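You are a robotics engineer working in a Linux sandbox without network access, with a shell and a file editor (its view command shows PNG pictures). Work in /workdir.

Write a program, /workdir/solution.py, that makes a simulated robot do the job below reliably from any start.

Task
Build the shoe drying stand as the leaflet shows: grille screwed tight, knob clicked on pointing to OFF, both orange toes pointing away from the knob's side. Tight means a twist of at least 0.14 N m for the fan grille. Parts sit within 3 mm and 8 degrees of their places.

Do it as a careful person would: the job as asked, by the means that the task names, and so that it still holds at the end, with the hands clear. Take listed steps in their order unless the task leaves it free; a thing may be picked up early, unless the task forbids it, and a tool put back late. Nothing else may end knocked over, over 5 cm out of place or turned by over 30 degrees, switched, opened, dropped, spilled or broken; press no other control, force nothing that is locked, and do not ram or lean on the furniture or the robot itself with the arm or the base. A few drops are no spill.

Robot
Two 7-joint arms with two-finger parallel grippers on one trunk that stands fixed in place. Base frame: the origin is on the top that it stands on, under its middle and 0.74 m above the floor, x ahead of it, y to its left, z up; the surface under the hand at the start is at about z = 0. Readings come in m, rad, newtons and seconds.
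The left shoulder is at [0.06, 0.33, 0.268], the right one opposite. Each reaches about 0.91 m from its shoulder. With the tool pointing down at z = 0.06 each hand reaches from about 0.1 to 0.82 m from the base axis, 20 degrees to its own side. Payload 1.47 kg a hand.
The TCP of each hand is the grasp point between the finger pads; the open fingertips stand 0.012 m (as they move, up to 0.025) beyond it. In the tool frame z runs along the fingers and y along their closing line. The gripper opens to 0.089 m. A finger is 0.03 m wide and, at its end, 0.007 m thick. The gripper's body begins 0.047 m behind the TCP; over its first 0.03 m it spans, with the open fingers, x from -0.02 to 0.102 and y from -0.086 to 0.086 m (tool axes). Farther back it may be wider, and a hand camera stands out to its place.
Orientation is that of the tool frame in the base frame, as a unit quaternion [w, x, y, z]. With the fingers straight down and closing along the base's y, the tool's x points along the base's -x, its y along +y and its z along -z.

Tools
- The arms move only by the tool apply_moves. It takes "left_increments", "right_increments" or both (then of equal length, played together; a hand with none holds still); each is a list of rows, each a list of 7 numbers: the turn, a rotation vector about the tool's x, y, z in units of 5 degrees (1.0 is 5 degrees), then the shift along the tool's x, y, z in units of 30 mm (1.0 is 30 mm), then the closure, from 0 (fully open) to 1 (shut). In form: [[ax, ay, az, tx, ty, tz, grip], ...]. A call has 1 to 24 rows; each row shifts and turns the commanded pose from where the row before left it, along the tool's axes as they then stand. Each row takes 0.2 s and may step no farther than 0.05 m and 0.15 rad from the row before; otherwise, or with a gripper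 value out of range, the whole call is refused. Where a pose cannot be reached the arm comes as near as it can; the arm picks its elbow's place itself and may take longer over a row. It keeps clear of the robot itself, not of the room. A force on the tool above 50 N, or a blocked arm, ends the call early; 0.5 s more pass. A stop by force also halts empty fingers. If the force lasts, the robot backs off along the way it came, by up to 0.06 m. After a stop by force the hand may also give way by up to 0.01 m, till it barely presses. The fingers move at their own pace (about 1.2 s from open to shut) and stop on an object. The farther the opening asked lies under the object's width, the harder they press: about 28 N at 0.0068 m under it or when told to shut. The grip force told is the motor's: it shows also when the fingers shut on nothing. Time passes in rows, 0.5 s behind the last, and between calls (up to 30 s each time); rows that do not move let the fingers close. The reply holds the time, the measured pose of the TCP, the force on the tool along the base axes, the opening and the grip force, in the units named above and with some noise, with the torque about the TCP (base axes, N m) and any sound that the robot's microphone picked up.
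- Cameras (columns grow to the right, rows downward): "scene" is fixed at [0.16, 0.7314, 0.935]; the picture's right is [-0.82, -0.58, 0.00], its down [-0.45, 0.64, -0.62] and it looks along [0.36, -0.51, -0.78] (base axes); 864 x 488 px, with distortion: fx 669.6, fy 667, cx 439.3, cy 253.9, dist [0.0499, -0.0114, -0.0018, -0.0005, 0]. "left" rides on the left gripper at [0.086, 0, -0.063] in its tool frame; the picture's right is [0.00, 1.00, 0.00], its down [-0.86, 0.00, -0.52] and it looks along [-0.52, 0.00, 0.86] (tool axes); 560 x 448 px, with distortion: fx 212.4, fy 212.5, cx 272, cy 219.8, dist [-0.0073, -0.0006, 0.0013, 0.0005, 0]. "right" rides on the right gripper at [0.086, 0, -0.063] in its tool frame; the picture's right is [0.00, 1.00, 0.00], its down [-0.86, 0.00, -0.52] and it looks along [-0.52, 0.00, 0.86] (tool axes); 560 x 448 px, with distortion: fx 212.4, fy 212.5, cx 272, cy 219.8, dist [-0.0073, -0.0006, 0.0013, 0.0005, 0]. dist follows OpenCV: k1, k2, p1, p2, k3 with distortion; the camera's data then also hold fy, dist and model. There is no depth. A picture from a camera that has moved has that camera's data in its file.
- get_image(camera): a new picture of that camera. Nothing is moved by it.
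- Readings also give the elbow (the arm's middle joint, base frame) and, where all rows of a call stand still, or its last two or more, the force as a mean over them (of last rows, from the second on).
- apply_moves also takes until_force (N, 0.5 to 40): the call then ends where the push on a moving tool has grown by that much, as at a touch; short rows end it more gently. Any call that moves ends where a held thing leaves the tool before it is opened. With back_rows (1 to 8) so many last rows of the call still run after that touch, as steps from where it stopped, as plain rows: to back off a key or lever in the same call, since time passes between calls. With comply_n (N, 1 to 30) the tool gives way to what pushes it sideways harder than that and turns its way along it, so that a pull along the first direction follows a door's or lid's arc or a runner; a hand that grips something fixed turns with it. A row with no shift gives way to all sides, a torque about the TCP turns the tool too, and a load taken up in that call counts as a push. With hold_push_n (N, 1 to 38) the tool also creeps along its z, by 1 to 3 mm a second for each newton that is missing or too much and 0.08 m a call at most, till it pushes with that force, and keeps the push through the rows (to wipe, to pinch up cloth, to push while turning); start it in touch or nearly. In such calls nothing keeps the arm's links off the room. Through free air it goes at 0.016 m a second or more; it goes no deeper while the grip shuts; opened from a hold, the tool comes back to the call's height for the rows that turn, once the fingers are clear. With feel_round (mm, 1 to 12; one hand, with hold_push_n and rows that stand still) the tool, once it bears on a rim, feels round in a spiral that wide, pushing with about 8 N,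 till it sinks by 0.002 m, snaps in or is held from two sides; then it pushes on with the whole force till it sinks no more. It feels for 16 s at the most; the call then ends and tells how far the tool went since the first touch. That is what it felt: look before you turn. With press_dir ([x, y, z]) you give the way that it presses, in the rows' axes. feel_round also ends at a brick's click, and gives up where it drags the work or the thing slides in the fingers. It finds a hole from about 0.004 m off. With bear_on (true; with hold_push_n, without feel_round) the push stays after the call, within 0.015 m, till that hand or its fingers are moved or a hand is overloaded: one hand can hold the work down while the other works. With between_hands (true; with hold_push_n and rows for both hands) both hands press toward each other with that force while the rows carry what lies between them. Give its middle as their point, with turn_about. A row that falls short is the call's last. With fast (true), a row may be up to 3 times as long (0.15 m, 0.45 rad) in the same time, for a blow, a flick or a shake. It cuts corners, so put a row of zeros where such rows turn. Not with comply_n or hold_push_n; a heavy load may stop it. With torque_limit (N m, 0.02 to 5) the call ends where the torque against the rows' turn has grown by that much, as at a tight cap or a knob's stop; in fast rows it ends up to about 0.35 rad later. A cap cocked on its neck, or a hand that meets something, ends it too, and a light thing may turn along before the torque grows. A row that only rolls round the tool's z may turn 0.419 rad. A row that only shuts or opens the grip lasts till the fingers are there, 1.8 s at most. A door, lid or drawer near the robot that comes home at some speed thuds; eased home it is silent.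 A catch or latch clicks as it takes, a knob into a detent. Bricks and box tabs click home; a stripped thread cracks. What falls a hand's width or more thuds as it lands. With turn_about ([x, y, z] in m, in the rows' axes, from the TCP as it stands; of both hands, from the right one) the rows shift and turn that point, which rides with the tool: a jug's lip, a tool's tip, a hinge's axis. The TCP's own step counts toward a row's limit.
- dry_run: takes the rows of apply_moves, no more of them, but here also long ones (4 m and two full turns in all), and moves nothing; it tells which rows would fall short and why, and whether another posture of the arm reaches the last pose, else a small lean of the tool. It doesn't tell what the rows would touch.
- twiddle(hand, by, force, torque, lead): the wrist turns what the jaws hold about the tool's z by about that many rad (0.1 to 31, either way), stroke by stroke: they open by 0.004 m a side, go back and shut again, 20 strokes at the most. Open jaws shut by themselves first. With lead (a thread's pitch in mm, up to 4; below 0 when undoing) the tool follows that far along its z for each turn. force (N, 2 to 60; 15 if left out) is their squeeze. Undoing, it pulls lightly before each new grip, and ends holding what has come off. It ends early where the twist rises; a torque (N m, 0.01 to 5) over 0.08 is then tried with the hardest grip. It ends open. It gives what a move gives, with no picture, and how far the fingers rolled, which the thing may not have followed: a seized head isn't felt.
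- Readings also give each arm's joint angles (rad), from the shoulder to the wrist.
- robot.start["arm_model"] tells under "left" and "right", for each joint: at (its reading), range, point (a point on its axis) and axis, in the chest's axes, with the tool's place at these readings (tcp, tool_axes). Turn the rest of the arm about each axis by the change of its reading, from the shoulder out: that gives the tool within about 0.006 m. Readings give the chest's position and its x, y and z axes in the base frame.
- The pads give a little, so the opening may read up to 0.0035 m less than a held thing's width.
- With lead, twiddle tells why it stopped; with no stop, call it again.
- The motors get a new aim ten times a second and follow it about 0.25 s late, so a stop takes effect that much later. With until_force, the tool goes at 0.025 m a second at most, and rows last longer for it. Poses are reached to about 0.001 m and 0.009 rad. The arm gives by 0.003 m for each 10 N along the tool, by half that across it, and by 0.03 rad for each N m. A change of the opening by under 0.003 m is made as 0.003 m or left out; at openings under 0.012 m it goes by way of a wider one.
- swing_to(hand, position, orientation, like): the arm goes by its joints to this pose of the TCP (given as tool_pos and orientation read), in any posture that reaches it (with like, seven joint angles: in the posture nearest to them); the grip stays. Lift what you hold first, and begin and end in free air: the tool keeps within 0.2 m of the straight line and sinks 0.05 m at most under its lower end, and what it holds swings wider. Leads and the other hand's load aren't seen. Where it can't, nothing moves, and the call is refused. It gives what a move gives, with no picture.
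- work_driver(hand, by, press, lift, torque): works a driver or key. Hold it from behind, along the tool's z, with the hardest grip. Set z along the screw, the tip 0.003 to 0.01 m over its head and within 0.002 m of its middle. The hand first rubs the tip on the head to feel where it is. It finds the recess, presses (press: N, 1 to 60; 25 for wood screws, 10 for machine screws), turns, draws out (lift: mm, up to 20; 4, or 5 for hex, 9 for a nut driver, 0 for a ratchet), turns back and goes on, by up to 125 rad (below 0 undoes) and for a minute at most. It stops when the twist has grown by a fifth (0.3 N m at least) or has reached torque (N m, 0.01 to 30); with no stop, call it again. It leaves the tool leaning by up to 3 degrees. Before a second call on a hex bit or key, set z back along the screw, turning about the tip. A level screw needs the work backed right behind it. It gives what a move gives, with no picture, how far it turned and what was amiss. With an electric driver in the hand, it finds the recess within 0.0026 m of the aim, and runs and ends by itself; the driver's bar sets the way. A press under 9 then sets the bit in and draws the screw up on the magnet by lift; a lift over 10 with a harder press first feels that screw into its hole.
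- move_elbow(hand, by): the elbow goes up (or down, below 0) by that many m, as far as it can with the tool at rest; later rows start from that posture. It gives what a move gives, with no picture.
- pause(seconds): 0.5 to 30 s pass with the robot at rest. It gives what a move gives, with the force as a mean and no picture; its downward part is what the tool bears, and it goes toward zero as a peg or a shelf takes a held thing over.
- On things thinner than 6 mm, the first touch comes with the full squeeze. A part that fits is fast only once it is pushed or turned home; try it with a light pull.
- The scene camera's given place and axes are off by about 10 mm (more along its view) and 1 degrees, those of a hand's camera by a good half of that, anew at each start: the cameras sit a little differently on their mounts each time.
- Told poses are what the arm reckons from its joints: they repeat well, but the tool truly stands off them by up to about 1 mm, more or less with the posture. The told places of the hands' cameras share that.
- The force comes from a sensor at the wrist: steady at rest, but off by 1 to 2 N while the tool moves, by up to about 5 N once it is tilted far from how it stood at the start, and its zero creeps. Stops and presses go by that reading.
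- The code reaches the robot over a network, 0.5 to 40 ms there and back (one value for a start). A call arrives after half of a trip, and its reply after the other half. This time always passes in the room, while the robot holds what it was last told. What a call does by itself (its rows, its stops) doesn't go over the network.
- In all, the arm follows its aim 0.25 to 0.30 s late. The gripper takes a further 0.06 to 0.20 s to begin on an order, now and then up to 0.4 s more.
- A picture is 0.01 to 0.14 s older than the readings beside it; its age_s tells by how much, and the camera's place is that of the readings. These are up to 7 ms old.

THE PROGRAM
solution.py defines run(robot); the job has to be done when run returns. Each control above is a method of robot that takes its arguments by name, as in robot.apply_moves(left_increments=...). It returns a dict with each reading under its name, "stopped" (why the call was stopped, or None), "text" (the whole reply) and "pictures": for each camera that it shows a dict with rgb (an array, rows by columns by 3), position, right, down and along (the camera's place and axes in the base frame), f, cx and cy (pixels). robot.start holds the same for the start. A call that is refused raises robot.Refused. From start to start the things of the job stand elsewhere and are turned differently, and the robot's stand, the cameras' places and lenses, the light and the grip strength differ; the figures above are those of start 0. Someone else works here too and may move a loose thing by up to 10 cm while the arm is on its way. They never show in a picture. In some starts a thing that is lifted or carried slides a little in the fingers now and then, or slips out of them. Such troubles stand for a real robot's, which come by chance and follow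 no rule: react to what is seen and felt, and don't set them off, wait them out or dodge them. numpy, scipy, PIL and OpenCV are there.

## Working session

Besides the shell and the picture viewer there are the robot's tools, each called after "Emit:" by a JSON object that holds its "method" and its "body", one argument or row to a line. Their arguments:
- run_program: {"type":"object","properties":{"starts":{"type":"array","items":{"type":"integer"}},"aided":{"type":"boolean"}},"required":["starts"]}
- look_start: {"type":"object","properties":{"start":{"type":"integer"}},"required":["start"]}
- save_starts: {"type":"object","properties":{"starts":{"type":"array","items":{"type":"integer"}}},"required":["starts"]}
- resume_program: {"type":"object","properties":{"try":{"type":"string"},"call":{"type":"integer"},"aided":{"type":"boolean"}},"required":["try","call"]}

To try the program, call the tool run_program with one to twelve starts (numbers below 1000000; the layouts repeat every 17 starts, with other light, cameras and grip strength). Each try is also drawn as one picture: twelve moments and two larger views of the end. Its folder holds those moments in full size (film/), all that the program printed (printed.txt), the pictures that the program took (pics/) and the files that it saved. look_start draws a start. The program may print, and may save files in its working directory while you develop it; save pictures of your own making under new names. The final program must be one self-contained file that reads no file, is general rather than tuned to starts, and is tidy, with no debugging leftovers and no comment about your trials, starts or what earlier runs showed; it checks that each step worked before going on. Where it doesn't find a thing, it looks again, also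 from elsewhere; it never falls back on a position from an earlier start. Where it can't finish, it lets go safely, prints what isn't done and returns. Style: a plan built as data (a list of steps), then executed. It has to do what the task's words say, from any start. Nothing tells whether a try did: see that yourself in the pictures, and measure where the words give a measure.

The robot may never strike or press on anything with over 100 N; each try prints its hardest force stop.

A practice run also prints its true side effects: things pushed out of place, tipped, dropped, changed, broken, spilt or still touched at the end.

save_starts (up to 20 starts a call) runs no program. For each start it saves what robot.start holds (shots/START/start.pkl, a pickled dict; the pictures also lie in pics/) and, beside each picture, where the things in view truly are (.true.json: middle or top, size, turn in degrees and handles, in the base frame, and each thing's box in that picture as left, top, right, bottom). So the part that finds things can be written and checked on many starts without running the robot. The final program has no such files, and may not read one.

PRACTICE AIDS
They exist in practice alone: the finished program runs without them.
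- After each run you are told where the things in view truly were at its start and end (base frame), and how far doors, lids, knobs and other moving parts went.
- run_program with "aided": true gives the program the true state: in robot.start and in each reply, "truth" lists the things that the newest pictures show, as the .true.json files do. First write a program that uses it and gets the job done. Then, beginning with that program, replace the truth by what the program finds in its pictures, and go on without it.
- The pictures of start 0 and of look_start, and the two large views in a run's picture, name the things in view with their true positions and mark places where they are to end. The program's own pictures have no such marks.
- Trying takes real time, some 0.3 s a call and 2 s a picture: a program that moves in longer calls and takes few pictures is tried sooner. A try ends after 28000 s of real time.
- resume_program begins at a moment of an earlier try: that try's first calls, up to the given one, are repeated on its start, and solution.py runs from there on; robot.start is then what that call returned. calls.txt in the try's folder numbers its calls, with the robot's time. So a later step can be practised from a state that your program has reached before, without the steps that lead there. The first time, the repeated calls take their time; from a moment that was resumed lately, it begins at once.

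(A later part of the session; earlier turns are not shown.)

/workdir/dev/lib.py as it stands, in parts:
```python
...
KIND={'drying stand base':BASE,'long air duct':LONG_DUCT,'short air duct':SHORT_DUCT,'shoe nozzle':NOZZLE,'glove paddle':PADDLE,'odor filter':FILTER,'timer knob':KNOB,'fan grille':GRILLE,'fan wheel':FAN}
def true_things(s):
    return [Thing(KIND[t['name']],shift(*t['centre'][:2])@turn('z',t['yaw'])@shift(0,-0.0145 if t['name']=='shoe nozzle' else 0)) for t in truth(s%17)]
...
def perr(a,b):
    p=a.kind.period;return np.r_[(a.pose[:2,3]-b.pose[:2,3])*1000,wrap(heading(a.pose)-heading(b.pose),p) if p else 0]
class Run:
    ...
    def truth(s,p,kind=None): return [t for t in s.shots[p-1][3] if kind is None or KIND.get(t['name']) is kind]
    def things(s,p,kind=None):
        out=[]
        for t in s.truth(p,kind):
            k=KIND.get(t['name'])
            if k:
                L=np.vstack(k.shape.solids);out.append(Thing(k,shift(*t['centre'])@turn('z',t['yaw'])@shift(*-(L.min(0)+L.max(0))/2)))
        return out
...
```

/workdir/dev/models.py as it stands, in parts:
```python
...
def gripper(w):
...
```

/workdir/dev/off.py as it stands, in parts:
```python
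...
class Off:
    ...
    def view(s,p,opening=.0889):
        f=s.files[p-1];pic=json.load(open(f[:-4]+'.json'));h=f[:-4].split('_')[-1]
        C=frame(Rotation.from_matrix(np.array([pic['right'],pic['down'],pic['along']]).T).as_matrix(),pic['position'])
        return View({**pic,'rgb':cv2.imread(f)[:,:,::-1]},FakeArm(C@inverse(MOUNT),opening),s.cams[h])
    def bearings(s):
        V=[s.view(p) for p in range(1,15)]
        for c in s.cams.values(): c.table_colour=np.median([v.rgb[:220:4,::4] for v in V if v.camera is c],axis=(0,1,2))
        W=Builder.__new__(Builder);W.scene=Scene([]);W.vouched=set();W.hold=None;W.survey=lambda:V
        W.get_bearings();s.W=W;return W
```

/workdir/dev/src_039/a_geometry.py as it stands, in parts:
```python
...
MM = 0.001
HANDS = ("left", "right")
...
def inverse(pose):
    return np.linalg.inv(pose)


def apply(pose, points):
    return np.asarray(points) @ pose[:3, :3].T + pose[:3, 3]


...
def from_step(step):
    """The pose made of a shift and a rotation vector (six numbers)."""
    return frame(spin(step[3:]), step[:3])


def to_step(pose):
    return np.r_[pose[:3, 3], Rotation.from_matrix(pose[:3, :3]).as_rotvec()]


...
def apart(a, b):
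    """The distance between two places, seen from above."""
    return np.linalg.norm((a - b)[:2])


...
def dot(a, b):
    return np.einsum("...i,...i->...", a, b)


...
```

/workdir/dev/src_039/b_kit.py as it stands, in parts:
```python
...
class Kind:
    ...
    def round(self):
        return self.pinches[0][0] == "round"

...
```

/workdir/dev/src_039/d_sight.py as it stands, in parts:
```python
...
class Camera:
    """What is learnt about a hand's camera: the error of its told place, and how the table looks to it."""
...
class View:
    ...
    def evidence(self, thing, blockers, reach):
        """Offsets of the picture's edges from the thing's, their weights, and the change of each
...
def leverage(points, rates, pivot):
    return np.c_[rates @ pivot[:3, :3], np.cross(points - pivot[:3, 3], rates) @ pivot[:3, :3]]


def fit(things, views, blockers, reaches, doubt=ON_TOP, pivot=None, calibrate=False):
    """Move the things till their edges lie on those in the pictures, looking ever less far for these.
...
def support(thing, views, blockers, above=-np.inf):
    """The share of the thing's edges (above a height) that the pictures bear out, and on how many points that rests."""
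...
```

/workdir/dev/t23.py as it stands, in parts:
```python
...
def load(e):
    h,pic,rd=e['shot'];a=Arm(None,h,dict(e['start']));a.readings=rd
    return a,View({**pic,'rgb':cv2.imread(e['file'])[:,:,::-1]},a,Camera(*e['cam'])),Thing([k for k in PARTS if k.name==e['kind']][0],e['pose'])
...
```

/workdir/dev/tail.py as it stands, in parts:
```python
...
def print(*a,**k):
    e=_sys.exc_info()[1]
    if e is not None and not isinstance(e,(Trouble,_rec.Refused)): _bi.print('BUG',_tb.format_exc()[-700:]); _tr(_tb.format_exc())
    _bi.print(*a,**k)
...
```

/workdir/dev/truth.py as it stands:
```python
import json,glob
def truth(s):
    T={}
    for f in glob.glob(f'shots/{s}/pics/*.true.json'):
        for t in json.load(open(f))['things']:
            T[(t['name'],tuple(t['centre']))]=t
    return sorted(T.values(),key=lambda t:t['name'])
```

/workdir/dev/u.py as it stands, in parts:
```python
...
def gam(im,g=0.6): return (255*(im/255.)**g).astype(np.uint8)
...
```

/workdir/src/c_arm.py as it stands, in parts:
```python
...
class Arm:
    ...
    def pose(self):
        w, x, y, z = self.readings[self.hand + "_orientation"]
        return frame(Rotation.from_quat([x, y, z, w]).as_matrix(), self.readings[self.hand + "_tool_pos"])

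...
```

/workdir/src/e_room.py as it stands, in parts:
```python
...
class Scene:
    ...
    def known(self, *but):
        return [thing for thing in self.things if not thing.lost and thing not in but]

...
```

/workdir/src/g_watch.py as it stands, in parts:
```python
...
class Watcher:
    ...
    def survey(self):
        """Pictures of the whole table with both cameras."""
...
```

```bash
cd /workdir/dev; cat off.py; cat > t35.py <<'E'
from lib import *
S=np.array([1e3,1e3,1e3,57.3,57.3,57.3])
def truecal(R,h,focal,n=22):
    ps=[p for p in range(1,min(len(R.shots),70)+1) if R.shots[p-1][0]==h];ps=ps[:7]+ps[7:][::max(1,len(ps[7:])//(n-7))]
    cam=Camera(R.cams[h].correction.copy(),R.cams[h].table_colour);D=[]
    for p in ps:
        v=R.view(p);v.camera=cam
        T=[t for t,tr in zip(R.things(p),[x for x in R.truth(p) if x['name'] in KIND]) if (tr.get('tilt') or 0)<2];D.append((v,T,v.lens.copy()))
    k=np.zeros(3)
    for reach in (6,5,4,3,3,2.5,2,2):
        A=np.zeros((9,9));b=np.zeros(9)
        for v,T,L in D:
            for t in T:
                o,w,pts,r=v.evidence(t,T,reach)
                if not len(o): continue
                w=w/(1+(4*o/reach)**2);loc=apply(inverse(v.pose),pts);rl=r@v.pose[:3,:3]
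                J=np.c_[-leverage(pts,r,v.pose),dot(rl[:,:2],loc[:,:2]),rl[:,:2]*loc[:,2:]/v.focal]
                A+=J.T@(J*w[:,None]);b+=J.T@(o*w)
        m=6+focal;s=np.zeros(9);s[:m]=np.linalg.solve(A[:m,:m],b[:m]);cam.correction=cam.correction@from_step(s[:6]);k+=s[6:]
        for v,T,L in D:
            v.lens=L.copy();v.lens[[0,1],[0,1]]*=1+k[0];v.lens[:2,2]+=k[1:]
    sup=np.array([support(t,[v],T) for v,T,L in D for t in T])
    return cam.correction,k,sup[:,0]@sup[:,1]/sup[:,1].sum()
def one(d):
    cv2.setNumThreads(1);R=Run(d)
    for h in HANDS:
        s=f'{d} {h:5} learnt {to_step(R.cams[h].correction)*S}'
        for focal in 0,3:
            c,k,sup=truecal(R,h,focal);s+=f' | d {(to_step(inverse(R.cams[h].correction)@c)*S)[:3].round(1)} {sup:.2f}'
        print(s,f'f {k[0]*100:.2f}% c {k[1:].round(1)}',flush=True)
if __name__=='__main__':
    from multiprocessing import Pool
    ds=[os.path.basename(d) for pat in sys.argv[1:] for d in sorted(glob.glob('/workdir/runs/'+pat))]
    Pool(2).map(one,ds,1)
E
time python t35.py '047*' '046*'
```

```text
from lib import *
class FakeArm:
    def __init__(s,pose,opening): s.pose,s.opening=pose,opening
MOUNT=frame(Rotation.from_matrix(np.array([[0,1,0],[-.856,0,-.517],[-.517,0,.856]]).T).as_matrix(),[.086,0,-.063])
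class Off:
    def __init__(s,d):
        s.d=d='/workdir/runs/'+d
        s.files=[f for f in sorted(glob.glob(d+'/pics/*.png'),key=lambda f:int(f.split('/')[-1].split('_')[0])) if not f.split('/')[-1].startswith('000')]
        s.cams={h:Camera() for h in HANDS}
    def view(s,p,opening=.0889):
        f=s.files[p-1];pic=json.load(open(f[:-4]+'.json'));h=f[:-4].split('_')[-1]
        C=frame(Rotation.from_matrix(np.array([pic['right'],pic['down'],pic['along']]).T).as_matrix(),pic['position'])
        return View({**pic,'rgb':cv2.imread(f)[:,:,::-1]},FakeArm(C@inverse(MOUNT),opening),s.cams[h])
    def bearings(s):
        V=[s.view(p) for p in range(1,15)]
        for c in s.cams.values(): c.table_colour=np.median([v.rgb[:220:4,::4] for v in V if v.camera is c],axis=(0,1,2))
        W=Builder.__new__(Builder);W.scene=Scene([]);W.vouched=set();W.hold=None;W.survey=lambda:V
        W.get_bearings();s.W=W;return W
047_start147 left  learnt [ 1.41 -0.6  -2.6  -0.72 -0.03  0.4 ] | d [1.4 0.  1.4] 0.48 | d [1.2 0.1 1.1] 0.48 f 0.10% c [-0.4  0.4]
047_start146 left  learnt [ 0.76 -4.22  3.98  0.1  -0.16 -0.12] | d [-1.  -1.1  0.5] 0.64 | d [-1.2 -1.3  0.2] 0.65 f 0.19% c [-0.9 -0.6]
047_start147 right learnt [ 0.25  3.12 -7.15 -0.05  0.38  0.47] | d [-0.6 -1.1  2.7] 0.60 | d [-0.9 -1.4  2.7] 0.61 f 0.10% c [-0.8 -1.8]
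047_start146 right learnt [ 5.93  5.3   0.52 -0.37  0.67  0.47] | d [ 0.6 -1.3  0.4] 0.57 | d [ 0.6 -1.4  0.5] 0.58 f -0.04% c [ 0.3 -1. ]
047_start148 left  learnt [ 6.21  2.77  5.16 -0.04  0.49 -0.37] | d [-0.4 -0.   0.4] 0.61 | d [-0.5 -0.1  0. ] 0.62 f 0.18% c [-0.3  0.1]
047_start149 left  learnt [-2.97  1.6  -6.85  0.74 -0.3  -0.36] | d [-0.3 -1.2  1. ] 0.58 | d [-0.5 -1.2  1. ] 0.58 f 0.02% c [-0.6 -0.3]
047_start148 right learnt [ 4.45 -1.13 -9.09 -0.17  0.12  0.24] | d [-0.6  0.   0.4] 0.63 | d [-0.8  0.   0.3] 0.64 f 0.07% c [-0.5 -0.3]
047_start149 right learnt [ 2.44 -5.77  0.6  -0.08  0.01  0.01] | d [-0.8 -0.6  0.4] 0.62 | d [-0.9 -0.7  0.1] 0.63 f 0.26% c [-0.4 -0.8]
047_start150 left  learnt [-2.72  3.75  3.24  0.32  0.13  0.28] | d [-0.5 -1.   0.4] 0.63 | d [-0.6 -1.   0.8] 0.64 f -0.10% c [-0.5 -1. ]
047_start151 left  learnt [ 3.25  0.38  3.85 -0.07 -0.6   0.79] | d [-0.1 -0.3  0.3] 0.66 | d [ 0.  -0.3  0.7] 0.66 f -0.15% c [0. 0.]
047_start150 right learnt [-0.73 -1.76 -4.99  0.08  0.48  0.09] | d [-0.4 -0.9  0.7] 0.63 | d [-0.4 -1.2  1.2] 0.65 f -0.20% c [-0.1 -1.4]
047_start151 right learnt [ 2.16 -6.72 14.63 -0.09  0.16  0.22] | d [ 0.8 -0.1  0.3] 0.55 | d [ 0.8 -0.1  0.2] 0.55 f 0.04% c [-0.  -0.1]
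046_start139 left  learnt [ 0.47 -0.41  2.85 -0.2  -0.12 -0.7 ] | d [-1.2 -1.5  0.3] 0.64 | d [-1.3 -1.6  0.3] 0.65 f 0.03% c [-0.4 -0.7]
046_start140 left  learnt [ 1.57 -0.61 -7.88  0.3   0.24 -0.07] | d [-1.1  0.6  0.1] 0.63 | d [-1.4  0.7 -0.2] 0.64 f 0.11% c [-0.7  0.8]
046_start139 right learnt [  1.09  -0.78 -13.21  -0.13   0.06  -0.26] | d [-0.3  0.3  0. ] 0.58 | d [-0.2  0.2 -0.5] 0.59 f 0.39% c [-0.1 -0.7]
046_start140 right learnt [ 2.32  2.45  3.07 -0.28 -0.24  0.09] | d [-0.4  0.2  0.3] 0.66 | d [-0.5  0.3  0.4] 0.66 f -0.06% c [-0.4  0.1]
046_start142 left  learnt [ -0.07  -5.06 -13.81  -0.49   0.02   0.28] | d [-0.3  0.1  0.5] 0.65 | d [-0.5  0.2  0.3] 0.65 f 0.06% c [-0.5  0.2]
046_start143 left  learnt [ 2.62  2.7  -0.43  0.07 -0.01 -0.16] | d [-0.9 -0.2  0.6] 0.66 | d [-1.1 -0.1  0.7] 0.66 f -0.09% c [-0.6  0.2]
046_start142 right learnt [ 0.28 -2.09 10.9  -0.78  0.17  0.37] | d [0.3 0.9 0.5] 0.65 | d [0.2 0.9 0.6] 0.65 f -0.04% c [-0.5 -0.2]
046_start143 right learnt [ 1.22 -2.25  1.38 -0.33  0.31 -0.07] | d [-0.4  0.1  1.3] 0.62 | d [-0.5 -0.   1.6] 0.62 f -0.16% c [-0.4 -0.6]
046_start144 left  learnt [-0.91 -4.11  2.16  0.02 -0.15 -0.07] | d [-0.7  0.1  0.9] 0.66 | d [-0.8  0.1  1. ] 0.67 f -0.00% c [-0.5 -0.4]
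046_start145 left  learnt [  2.07   0.8  -11.22  -0.45   0.2   -0.01] | d [ 0.2 -0.8  1.4] 0.65 | d [ 0.1 -1.1  1.9] 0.66 f -0.17% c [-0.1 -0.7]
046_start145 right learnt [ 0.33  3.72 -7.96  0.4  -0.07 -0.17] | d [-0.3 -1.2  1.9] 0.51 | d [-0.5 -1.5  2. ] 0.52 f -0.07% c [-0.5 -1.7]
046_start144 right learnt [  3.62  -1.95 -10.42  -0.84  -0.14  -0.83] | d [-0.2  0.2  1. ] 0.63 | d [-0.3  0.1  1.1] 0.63 f -0.01% c [-0.4 -0.6]
real	1m35.802s
user	3m5.978s
sys	0m1.773s
```

```bash
cd /workdir; cut -c1-200 runs/047_start147/trace.txt | grep -v "SWING\|  -> \|hold_push\|'by'" | sed -n 60,100p; cd dev; cat > t36.py <<'E'
from t35 import *
from off import Off
import lib
d='047_start147';R=Run(d);T={h:truecal(R,h,0)[0] for h in HANDS};pickle.dump(T,open('/tmp/T147.pkl','wb'))
O=Off(d);W=O.bearings();V=W.survey();sc=W.scene
def rep(tag): print(tag,*[(to_step(inverse(O.cams[h].correction)@T[h])*S).round(1) for h in HANDS],f'{np.mean([support(t,V,sc.known())[0] for t in sc.known(sc.leaflet)]):.3f}')
rep('now')
TT=true_things(147)
for t in sc.known(sc.leaflet): print(t.kind.name,perr(t,min((x for x in TT if x.kind is t.kind),key=lambda x:apart(x.middle,t.middle))),np.round(support(t,V[:7],sc.known()),2),np.round(support(t,V[7:],sc.known()),2))
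for i in range(3): fit(sc.known(sc.leaflet),V,sc.known(),(3,2.5,2,2),calibrate=True);rep('more')
for i in range(2): fit(sc.parts,V,sc.known(),(4,3,2.5,2,2),calibrate=True);rep('nobase')
for h in HANDS: O.cams[h].correction=T[h]
fit(sc.known(sc.leaflet),V,sc.known(),(4,3,2.5,2,2));rep('true')
for i in range(2): fit(sc.known(sc.leaflet),V,sc.known(),(3,2.5,2,2),calibrate=True);rep('from true')
E
python t36.py
```

```text
   U0 found grille in base [ 0.004 -0.032  0.084] tilt 0 err=[-0.6 -0.4  2. ] yaw=0 tilt=0
TAKE #252 t=438.1 grille right [ 0.54 21.85  0.1  -0.    0.   -6.85] cost 1.2
      refit base p54 n1 0.29/519 err=[ 2.1  0.3 -0. ] yaw=-0.4 tilt=0
      refit base p54 n1 0.13/295 err=[ 2.1  0.3 -0. ] yaw=-0.4 tilt=0
    held p55 w=0.0597 err=[-0.8 -0.4  2. ] yaw=0 tilt=0 grip [ 0.  -0.1 27.7]
    gauge grille p56 inf sup=0.78 err=[-0.3 -0.2  1.9] yaw=0 tilt=0
!!! TROUBLE #266 p56 the grille does not sit rightly
LOOK AT [ 0.56 -0.13  0.08]
    gauge grille p60 1.8 sup=0.80 err=[-0.6 -0.3  1.9] yaw=0 tilt=0
   U1 found grille in base [ 0.004 -0.033  0.084] tilt 0 err=[-0.6 -0.3  1.9] yaw=0 tilt=0
TAKE #275 t=480.1 grille right [ 0.54 21.86  0.1  -0.    0.   -6.86] cost 1.2
      refit base p61 n1 0.27/505 err=[20.5 -4.6 -0. ] yaw=-0.5 tilt=0
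      refit base p61 n1 0.14/287 err=[20.5 -4.6 -0. ] yaw=-0.5 tilt=0
    held p62 w=0.0597 err=[-0.8 -0.1  1.9] yaw=0 tilt=0 grip [-0.4 -0.1 28.2]
    gauge grille p63 inf sup=0.79 err=[-0.2 -0.   2.6] yaw=0 tilt=0
!!! TROUBLE #289 p63 the grille does not sit rightly
LOOK AT [ 0.56 -0.13  0.08]
    gauge grille p67 8.5 sup=0.33 err=[-4.1  1.1  8.6] yaw=0 tilt=0
   U2 found grille in base [ 0.    -0.032  0.091] tilt 0 err=[-4.1  1.1  8.6] yaw=0 tilt=0
TAKE #298 t=522.0 grille right [ 0.54 22.14  0.11 -0.    0.   -7.14] cost 0.5
      refit base p68 n1 0.29/518 err=[ 1.9 -0.1 -0. ] yaw=-0.4 tilt=0
      refit base p68 n1 0.13/293 err=[ 1.9 -0.1 -0. ] yaw=-0.4 tilt=0
    held p69 w=0.0597 err=[-3.5 -1.1  8.6] yaw=0 tilt=0 grip [ 0.2  0.  28.3]
    gauge grille p70 inf sup=0.78 err=[-0.  -0.3  3.1] yaw=0 tilt=0
!!! TROUBLE #312 p70 the grille does not sit rightly
LOOK AT [ 0.56 -0.13  0.09]
    gauge grille p74 1.9 sup=0.80 err=[-0.7 -0.2  2. ] yaw=0 tilt=0
   U3 found grille in base [ 0.004 -0.033  0.084] tilt 0 err=[-0.7 -0.2  2. ] yaw=0 tilt=0
TAKE #321 t=563.5 grille right [  0.54  21.88   0.1   -0.     0.   -21.88] cost 0.5
      refit base p75 n1 0.33/486 err=[21.  -4.7  0. ] yaw=-0.3 tilt=0
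      refit base p75 n1 0.13/270 err=[21.  -4.7  0. ] yaw=-0.3 tilt=0
    held p76 w=0.0591 err=[-0.6 -0.1  2. ] yaw=0 tilt=0 grip [-0.3  0.  28.1]
    gauge grille p77 inf sup=0.80 err=[ 0.2 -0.1  3.3] yaw=0 tilt=0
!!! TROUBLE #335 p77 the grille does not sit rightly
LOOK AT [ 0.56 -0.13  0.09]
    gauge grille p81 1.7 sup=0.80 err=[-0.6 -0.3  1.8] yaw=0 tilt=0
   U4 found grille in base [ 0.004 -0.033  0.084] tilt 0 err=[-0.6 -0.3  1.8] yaw=0 tilt=0
TAKE #344 t=605.1 grille right [ 0.54 21.86  0.1  -0.    0.   -6.86] cost 1.2
      refit base p82 n1 0.28/503 err=[20.5 -4.7  0. ] yaw=-0.4 tilt=0
      refit base p82 n1 0.13/285 err=[20.5 -4.7  0. ] yaw=-0.4 tilt=0
    held p83 w=0.0597 err=[-1.2 -0.4  1.8] yaw=0 tilt=0 grip [-0.1 -0.1 28.1]
now [ 1.4  0.   1.4  0.1 -0.1 -0.2] [-0.6 -1.1  2.7  0.1  0.2 -0.3] 0.628Traceback (most recent call last):
  File "/workdir/dev/t36.py", line 9, in <module>
    for t in sc.known(sc.leaflet): print(t.kind.name,perr(t,min((x for x in TT if x.kind is t.kind),key=lambda x:apart(x.middle,t.middle))),np.round(support(t,V[:7],sc.known()),2),np.round(support(t,V[7:],sc.known()),2))
                                                            ~~~^^^^^^^^^^^^^^^^^^^^^^^^^^^^^^^^^^^^^^^^^^^^^^^^^^^^^^^^^^^^^^^^^^^^^^^^^^^
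ValueError: min() iterable argument is empty
```

```bash
cd /workdir/dev; sed -i 's/^TT=true_things(147)/TT=[t for p in range(1,15) for t in R.things(p)]/' t36.py; python t36.py
```

```text
now [ 1.4  0.   1.4  0.1 -0.1 -0.2] [-0.6 -1.1  2.7  0.1  0.2 -0.3] 0.628
base [ 3.2  -2.72 -0.35] [   0.51 1136.  ] [   0.55 1494.  ]
nozzle [-0.28  0.1  -0.8 ] [  0.68 491.  ] [  0.71 560.  ]
nozzle [ 1.37 -0.59 -0.62] [  0.69 592.  ] [  0.71 475.  ]
paddle [ 2.44  0.98 -0.37] [  0.69 232.  ] [  0.8 187. ]
paddle [-0.54 -3.91 -1.79] [  0.61 172.  ] [  0.7 288. ]
filter [-1.32 -0.66 -0.5 ] [  0.64 219.  ] [  0.59 299.  ]
knob [ 0.48 -3.13 -1.52] [  0.67 117.  ] [  0.8 140. ]
long duct [-2.48 -0.93 -0.03] [  0.73 121.  ] [  0.66 324.  ]
long duct [ 1.52 -3.57 -0.57] [  0.7 156. ] [  0.68 142.  ]
long duct [ 1.47  0.56 -0.58] [  0.56 515.  ] [  0.72 360.  ]
long duct [1.26 0.28 0.47] [  0.6 501. ] [  0.68 340.  ]
grille [ 0.24 -0.68  0.  ] [   0.43 1304.  ] [   0.56 1569.  ]
short duct [ 0.22 -2.49  0.87] [  0.51 197.  ] [  0.56 225.  ]
short duct [0.91 1.05 0.21] [  0.45 412.  ] [  0.54 247.  ]
fan wheel [ 2.19 -0.19  0.  ] [  0.54 249.  ] [  0.53 176.  ]
more [ 1.4  0.1  1.4  0.1 -0.1 -0.2] [-0.6 -1.1  2.7  0.1  0.2 -0.3] 0.627
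more [ 1.5  0.2  1.4  0.1 -0.1 -0.2] [-0.7 -1.1  2.7  0.1  0.2 -0.3] 0.627
more [ 1.5  0.2  1.4  0.1 -0.1 -0.2] [-0.7 -1.1  2.7  0.1  0.2 -0.3] 0.627
nobase [ 1.6  0.1  1.2  0.1 -0.1 -0.2] [-0.4 -1.3  2.3  0.   0.1 -0.3] 0.628
nobase [ 1.6  0.1  1.2  0.1 -0.1 -0.2] [-0.4 -1.3  2.2  0.   0.1 -0.3] 0.629
true [ 0.  0.  0. -0. -0.  0.] [-0.  0.  0.  0.  0.  0.] 0.577
from true [ 1.4 -0.   1.2  0.1 -0.1 -0.2] [-0.6 -0.9  2.4  0.1  0.2 -0.3] 0.629
from true [ 1.4  0.1  1.3  0.1 -0.1 -0.2] [-0.7 -1.   2.7  0.1  0.2 -0.3] 0.627
```

```bash
cd /workdir; sed -n '/^class Shape/,$p' src/a_geometry.py; sed -n '/def fingertip/,/^$/p;/def hand_shape/,/^$/p' src/b_kit.py; grep -n "def \|^[A-Z_]* = " src/a_geometry.py | head -40; sed -n '/^class Kind/,/^class Thing/p' src/b_kit.py; cd dev; cat > t37.py <<'E'
from t35 import *
def one(d):
    cv2.setNumThreads(1);R=Run(d);out=[]
    if R.shots[0][3] is None or len(R.files)<30: return out
    for h in HANDS:
        c,k,sup=truecal(R,h,0)
        V=[R.view(p) for p in range(1,15) if R.shots[p-1][0]==h]
        out.append(dict(d=d,h=h,true=c,learnt=R.cams[h].correction,sup=sup,mount=inverse(V[0].gripper.pose)@V[0].told,lens=V[0].lens,rgb=np.median([v.rgb for v in V],0).astype(np.float16),op=R.arm(1 if h=='left' else 8).opening))
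    return out
if __name__=='__main__':
    from multiprocessing import Pool
    ds=[os.path.basename(d) for pat in sys.argv[1:] for d in sorted(glob.glob('/workdir/runs/'+pat)) if os.path.exists(d+'/cams.pkl')]
    pickle.dump(sum(Pool(2).map(one,ds,1),[]),open('/workdir/dev/fingers.pkl','wb'))
E
time python t37.py '047*' '046*' '043*' '044_start13[78]' '044_start141' '038_start1*' '030*' '029*'
```

```text
class Shape:
    """A union of convex solids with marks on it, given in mm.

    A mark is a flat loop of points with the dark side on its left, seen from outside,
    and a sign: 1 if the loop is dark within, -1 if it is light within.
    """

    def __init__(self, solids, marks=()):
        self.solids = [np.asarray(solid, float) * MM for solid in solids]
        loops = [np.asarray(loop, float) * MM for loop, _ in marks]
        self.points = np.vstack(self.solids + loops)
        self.middles = np.array([(solid.min(0) + solid.max(0)) / 2 for solid in self.solids])
        self.radii = np.array([np.linalg.norm(solid - middle, axis=1).max()
                               for solid, middle in zip(self.solids, self.middles)])
        self.middle = (self.points.min(0) + self.points.max(0)) / 2
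        self.radius = np.linalg.norm(self.points - self.middle, axis=1).max()
        self.planes, edges, first = [], [], 0
        for number, solid in enumerate(self.solids):
            hull = ConvexHull(solid)
            self.planes.append(np.unique(hull.equations.round(6) + 0.0, axis=0))
            for face, corner in np.ndindex(hull.neighbors.shape):
                other = hull.neighbors[face, corner]
                one, two = hull.equations[face, :3], hull.equations[other, :3]
                if face < other and one @ two < 1 - 1e-9:
                    ends = np.delete(hull.simplices[face], corner) + first
                    edges.append((ends, one, two, unit(one + two), number))
            first += len(solid)
        for loop, (_, sign) in zip(loops, marks):
            following = np.roll(loop, -1, 0)
            normal = unit(np.cross(loop, following).sum(0))
            for i, along in enumerate(unit(following - loop)):
                ends = np.array([i, (i + 1) % len(loop)]) + first
                edges.append((ends, normal, -normal, sign * np.cross(along, normal), -1))
            first += len(loop)
        self.ends, self.face, self.other_face, self.outward, self.owner = map(np.array, zip(*edges))

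    def cloud(self):
        """Points all over the surface, closer together on small solids."""
        points = []
        for solid, radius in zip(self.solids, self.radii):
            spacing = np.clip(radius / 7, 0.004, 0.012)
            for corners in solid[ConvexHull(solid).simplices]:
                count = int(np.ptp(corners, axis=0).max() / spacing) + 1
                shares = np.array([(i, j, count - i - j) for i in range(count + 1) for j in range(count + 1 - i)])
                points.append(shares @ corners / count)
        points = np.vstack(points)
        return points[np.unique((points / 0.003).round(), axis=0, return_index=True)[1]]

    def inner(self):
        """A few points that lie a little under the surface."""
        points = self.cloud[np.random.default_rng(0).choice(len(self.cloud), 60)]
        return points + unit(self.middle - points) * (0.003 + self.radius / 25)

    def distance(self, points):
        """A lower bound on the distance of each point from the shape; below zero within it."""
        return np.min([(points @ planes[:, :3].T + planes[:, 3]).max(1) for planes in self.planes], axis=0)

    def hits(self, eyes, rays, swell=0.0):
        """Where each ray enters each solid, in lengths of the ray (inf for a miss)."""
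        eyes, rays = np.broadcast_arrays(eyes, rays)
        result = np.full((len(self.solids), len(rays)), np.inf)
        to_middles = self.middles[:, None] - eyes
        ahead = np.maximum(dot(to_middles, unit(rays)), 0)
        near = dot(to_middles, to_middles) - ahead ** 2 < (self.radii[:, None] + swell) ** 2
        for number in np.flatnonzero(near.any(1)):
            normals, offsets = self.planes[number][:, :3].T, self.planes[number][:, 3]
            rate = rays[near[number]] @ normals + 1e-12
            at = (swell - eyes[near[number]] @ normals - offsets) / rate
            enter = np.where(rate < 0, at, 0).max(1)
            leave = np.where(rate > 0, at, np.inf).min(1)
            result[number, near[number]] = np.where(enter < leave, enter, np.inf)
        return result
def fingertip(opening):
    """How far the fingertips stand beyond the TCP."""
    return np.sqrt(55 ** 2 - (opening / 2 - 9) ** 2) - 30

def hand_shape(opening):
    """The gripper with its linkage and wrist, in the tool's frame."""
    y, tip = opening / 2, fingertip(opening)
    solids = [block((-20, 20), (-56, 56), (-47, -150)), block((-60, 38), (-45, 45), (-100, -160)),
              drum(46, -290, -160, steps=12)]
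    for side in (1, -1):
        solids += [block((-15, 15), (side * y, side * (y + 7)), (tip, tip - 10)),
                   block((-16, 16), (side * y, side * (y + 13)), (tip - 7, tip - 42)),
                   np.vstack([block((-12, 12), (side * (y + 1), side * (y + 18)), (tip - 38,)),
                              block((-12, 12), (side * (y + 26),), (tip - 50,)),
                              block((-12, 12), (side * 10, side * (y + 42)), (tip - 70, tip - 78))])]
    return Shape(solids)

19:MM = 0.001
20:HANDS = ("left", "right")
25:def frame(rotation=np.eye(3), place=(0, 0, 0)):
31:def shift(x=0.0, y=0.0, z=0.0):
35:def turn(axis, degrees):
45:def inverse(pose):
49:def apply(pose, points):
53:def spin(vectors):
59:def from_step(step):
64:def to_step(pose):
68:def gap(a, b):
74:def apart(a, b):
79:def blend(a, b, share):
83:def heading(pose):
87:def wrap(degrees, period=360):
91:def unit(vectors):
95:def dot(a, b):
99:def outline(half_x, half_y, radius, z, at=(0, 0), steps=4):
109:def circle(radius, z, at=(0, 0), steps=32):
114:def prism(half_x, half_y, radius, bottom, top, bevel, at=(0, 0)):
121:def drum(radius, bottom, top, at=(0, 0), steps=32):
125:def block(xs, ys, zs):
129:def slab(profile, half, bevel, axis):
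148:    def __init__(self, solids, marks=()):
178:    def cloud(self):
191:    def inner(self):
196:    def distance(self, points):
200:    def hits(self, eyes, rays, swell=0.0):
class Kind:
    """A kind of thing. Its frame has its origin under the middle of its foot."""
    name: str
    shape: Shape
    colour: str = None
    period: int = 360       # the turn after which it is the same again; 0 if it is round
    pinches: tuple = ()     # (closing axes, point between the pads, width); the first is the one for mounting
    topples: tuple = ()     # turns into the other poses in which it can lie, the easiest to right first
    spots: tuple = ()       # (point, colour) where it shows another colour
    on_side: Shape = None   # its shape with the marks that show only while it lies on its side
    close_up: Shape = None  # its shape with the marks that show only from close by

    @property
    def round(self):
        return self.pinches[0][0] == "round"

    def turns(self):
        """The turns about its axis after which it has the same outline."""
        return np.array([turn("z", angle) for angle in range(0, 360, 3 if self.round else self.period)])

    def rests(self):
        """Its poses on a level top, the upright one first."""
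        turns = [np.eye(4)] + [turn(*topple) for topple in self.topples]
        return [shift(z=-apply(pose, np.vstack(self.shape.solids))[:, 2].min()) @ pose for pose in turns]


@dataclass(eq=False)
class Thing:
real	3m15.742s
user	6m18.355s
sys	0m5.602s
```

```bash
cd /workdir/dev; cat > t38.py <<'E'
from lib import *
F=pickle.load(open('fingers.pkl','rb'));print(len(F))
# rectify onto the plane x=0.015 of the tool (the fingers' front face)
ims=[]
for f in F[:: len(F)//6][:6]:
    P=f['lens']@inverse(f['mount']@f['true'])[:3]
    z,y=np.mgrid[20:-40:-.15,-75:75:.15];p=apply(P,np.stack([0*y+15,y,z],-1)*MM);px=(p[...,:2]/p[...,2:]).astype(np.float32)
    im=u.gam(cv2.remap(f['rgb'].astype(np.float32),px,None,cv2.INTER_CUBIC).clip(0,255),.5).copy()
    for zz in range(-30,20,10): cv2.line(im,(0,int((20-zz)/.15)),(1000,int((20-zz)/.15)),(255,0,0) if zz==0 else (0,90,255),1)
    for yy in (-60,-50,-44.45,44.45,50,60): cv2.line(im,(int((yy+75)/.15),0),(int((yy+75)/.15),400),(0,200,0),1)
    ims.append(im)
cv2.imwrite('/tmp/a.png',np.vstack([np.hstack(ims[i:i+2]) for i in (0,2,4)])[:,:,::-1])
E
python t38.py
```

```text
90
```

View /tmp/a.png

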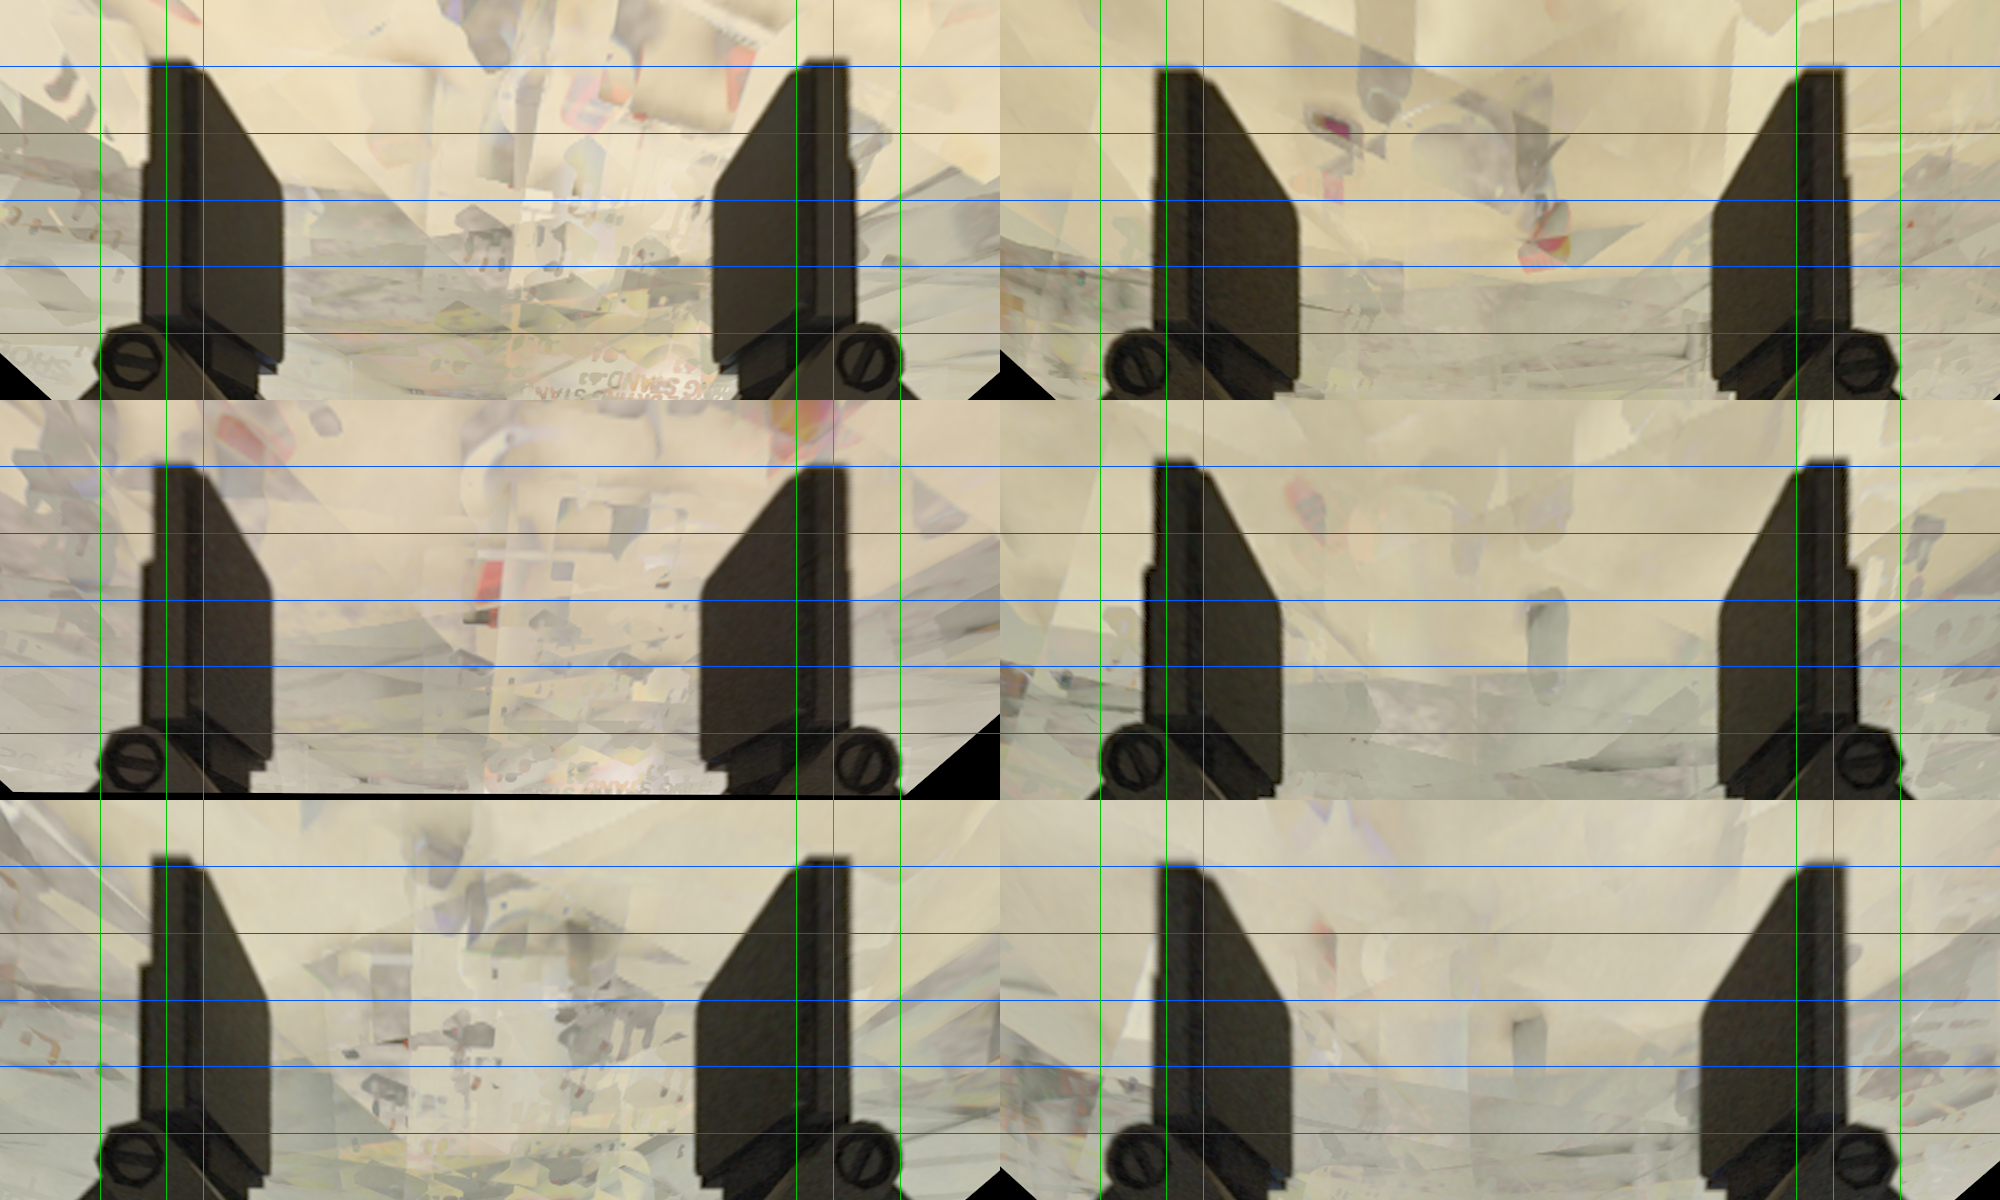

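```bash
cd /workdir && ls && ls src dev && wc -l src/*.py && cat dev/build.sh
```

```text
dev
pics
runs
shots
solution.py
src
start0
dev:
ba.py
build.sh
cal0.npy
calib2.py
calib_check.py
calls.py
crook.py
data.py
dims.py
doubt.py
ex_base.py
ex_survey.py
final_028.py
final_033.py
final_039.py
fingers.pkl
inject.py
joints.py
jstat.py
layouts.py
lib.py
lint.py
mkroom.py
models.py
mont.py
o.png
off.py
offs.py
offs2.py
p3.txt
par.json
putback.py
ref.pkl
regauge.pkl
regauge_res.pkl
regauge_res0.0005.pkl
regauge_res0.pkl
replay.py
restage_sim.py
room.pkl
rum.sh
showfit.py
src_021
src_027
src_031
src_034
src_039
stats.py
strip.py
sub.py
t.py
t10.py
t11.py
t12.py
t13.py
t14.py
t15.py
t16.py
t17.py
t18.py
t19.py
t2.py
t20.py
t21.py
t22.py
t23.py
t24.py
t25.py
t26.py
t27.py
t28.py
t29.py
t3.py
t30.py
t31.py
t32.py
t33.py
t34.py
t35.py
t36.py
t37.py
t38.py
t4.py
t5.py
t6.py
t7.py
t8.py
t9.py
t_base3.py
t_base4.py
t_below.py
t_cal.py
t_cls.py
t_col.py
t_duct.py
t_duct2.py
t_duct3.py
t_find.py
t_held.py
t_knob.py
t_knob2.py
t_one.py
t_parts.py
t_parts3.py
t_plan.py
t_rum.py
t_seat.py
t_seat2.py
t_seed.py
t_state.py
t_topple.py
tail.py
tr.sh
truth.py
u.py
wrist.py

src:
a_geometry.py
b_kit.py
c_arm.py
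d_sight.py
e_room.py
e_rummage.py
f_plan.py
g_watch.py
h_build.py
   214 src/a_geometry.py
   207 src/b_kit.py
   206 src/c_arm.py
   371 src/d_sight.py
   111 src/e_room.py
   131 src/e_rummage.py
   337 src/f_plan.py
   273 src/g_watch.py
   486 src/h_build.py
  2336 total
#!/bin/bash
# build.sh | build.sh final | build.sh inject "DROPS=3;CHANCE=.4;NEAR=(-.05,.05);KINDS=None;SEED=0"
cd /workdir
if [ "$1" = final ]; then cat src/*.py > solution.py
elif [ "$1" = inject ]; then (cat src/*.py dev/tail.py; echo "$2"; cat dev/inject.py) > solution.py
else cat src/*.py dev/tail.py $1 > solution.py; fi
python -m py_compile solution.py && rm -rf __pycache__ && wc -l solution.py
```

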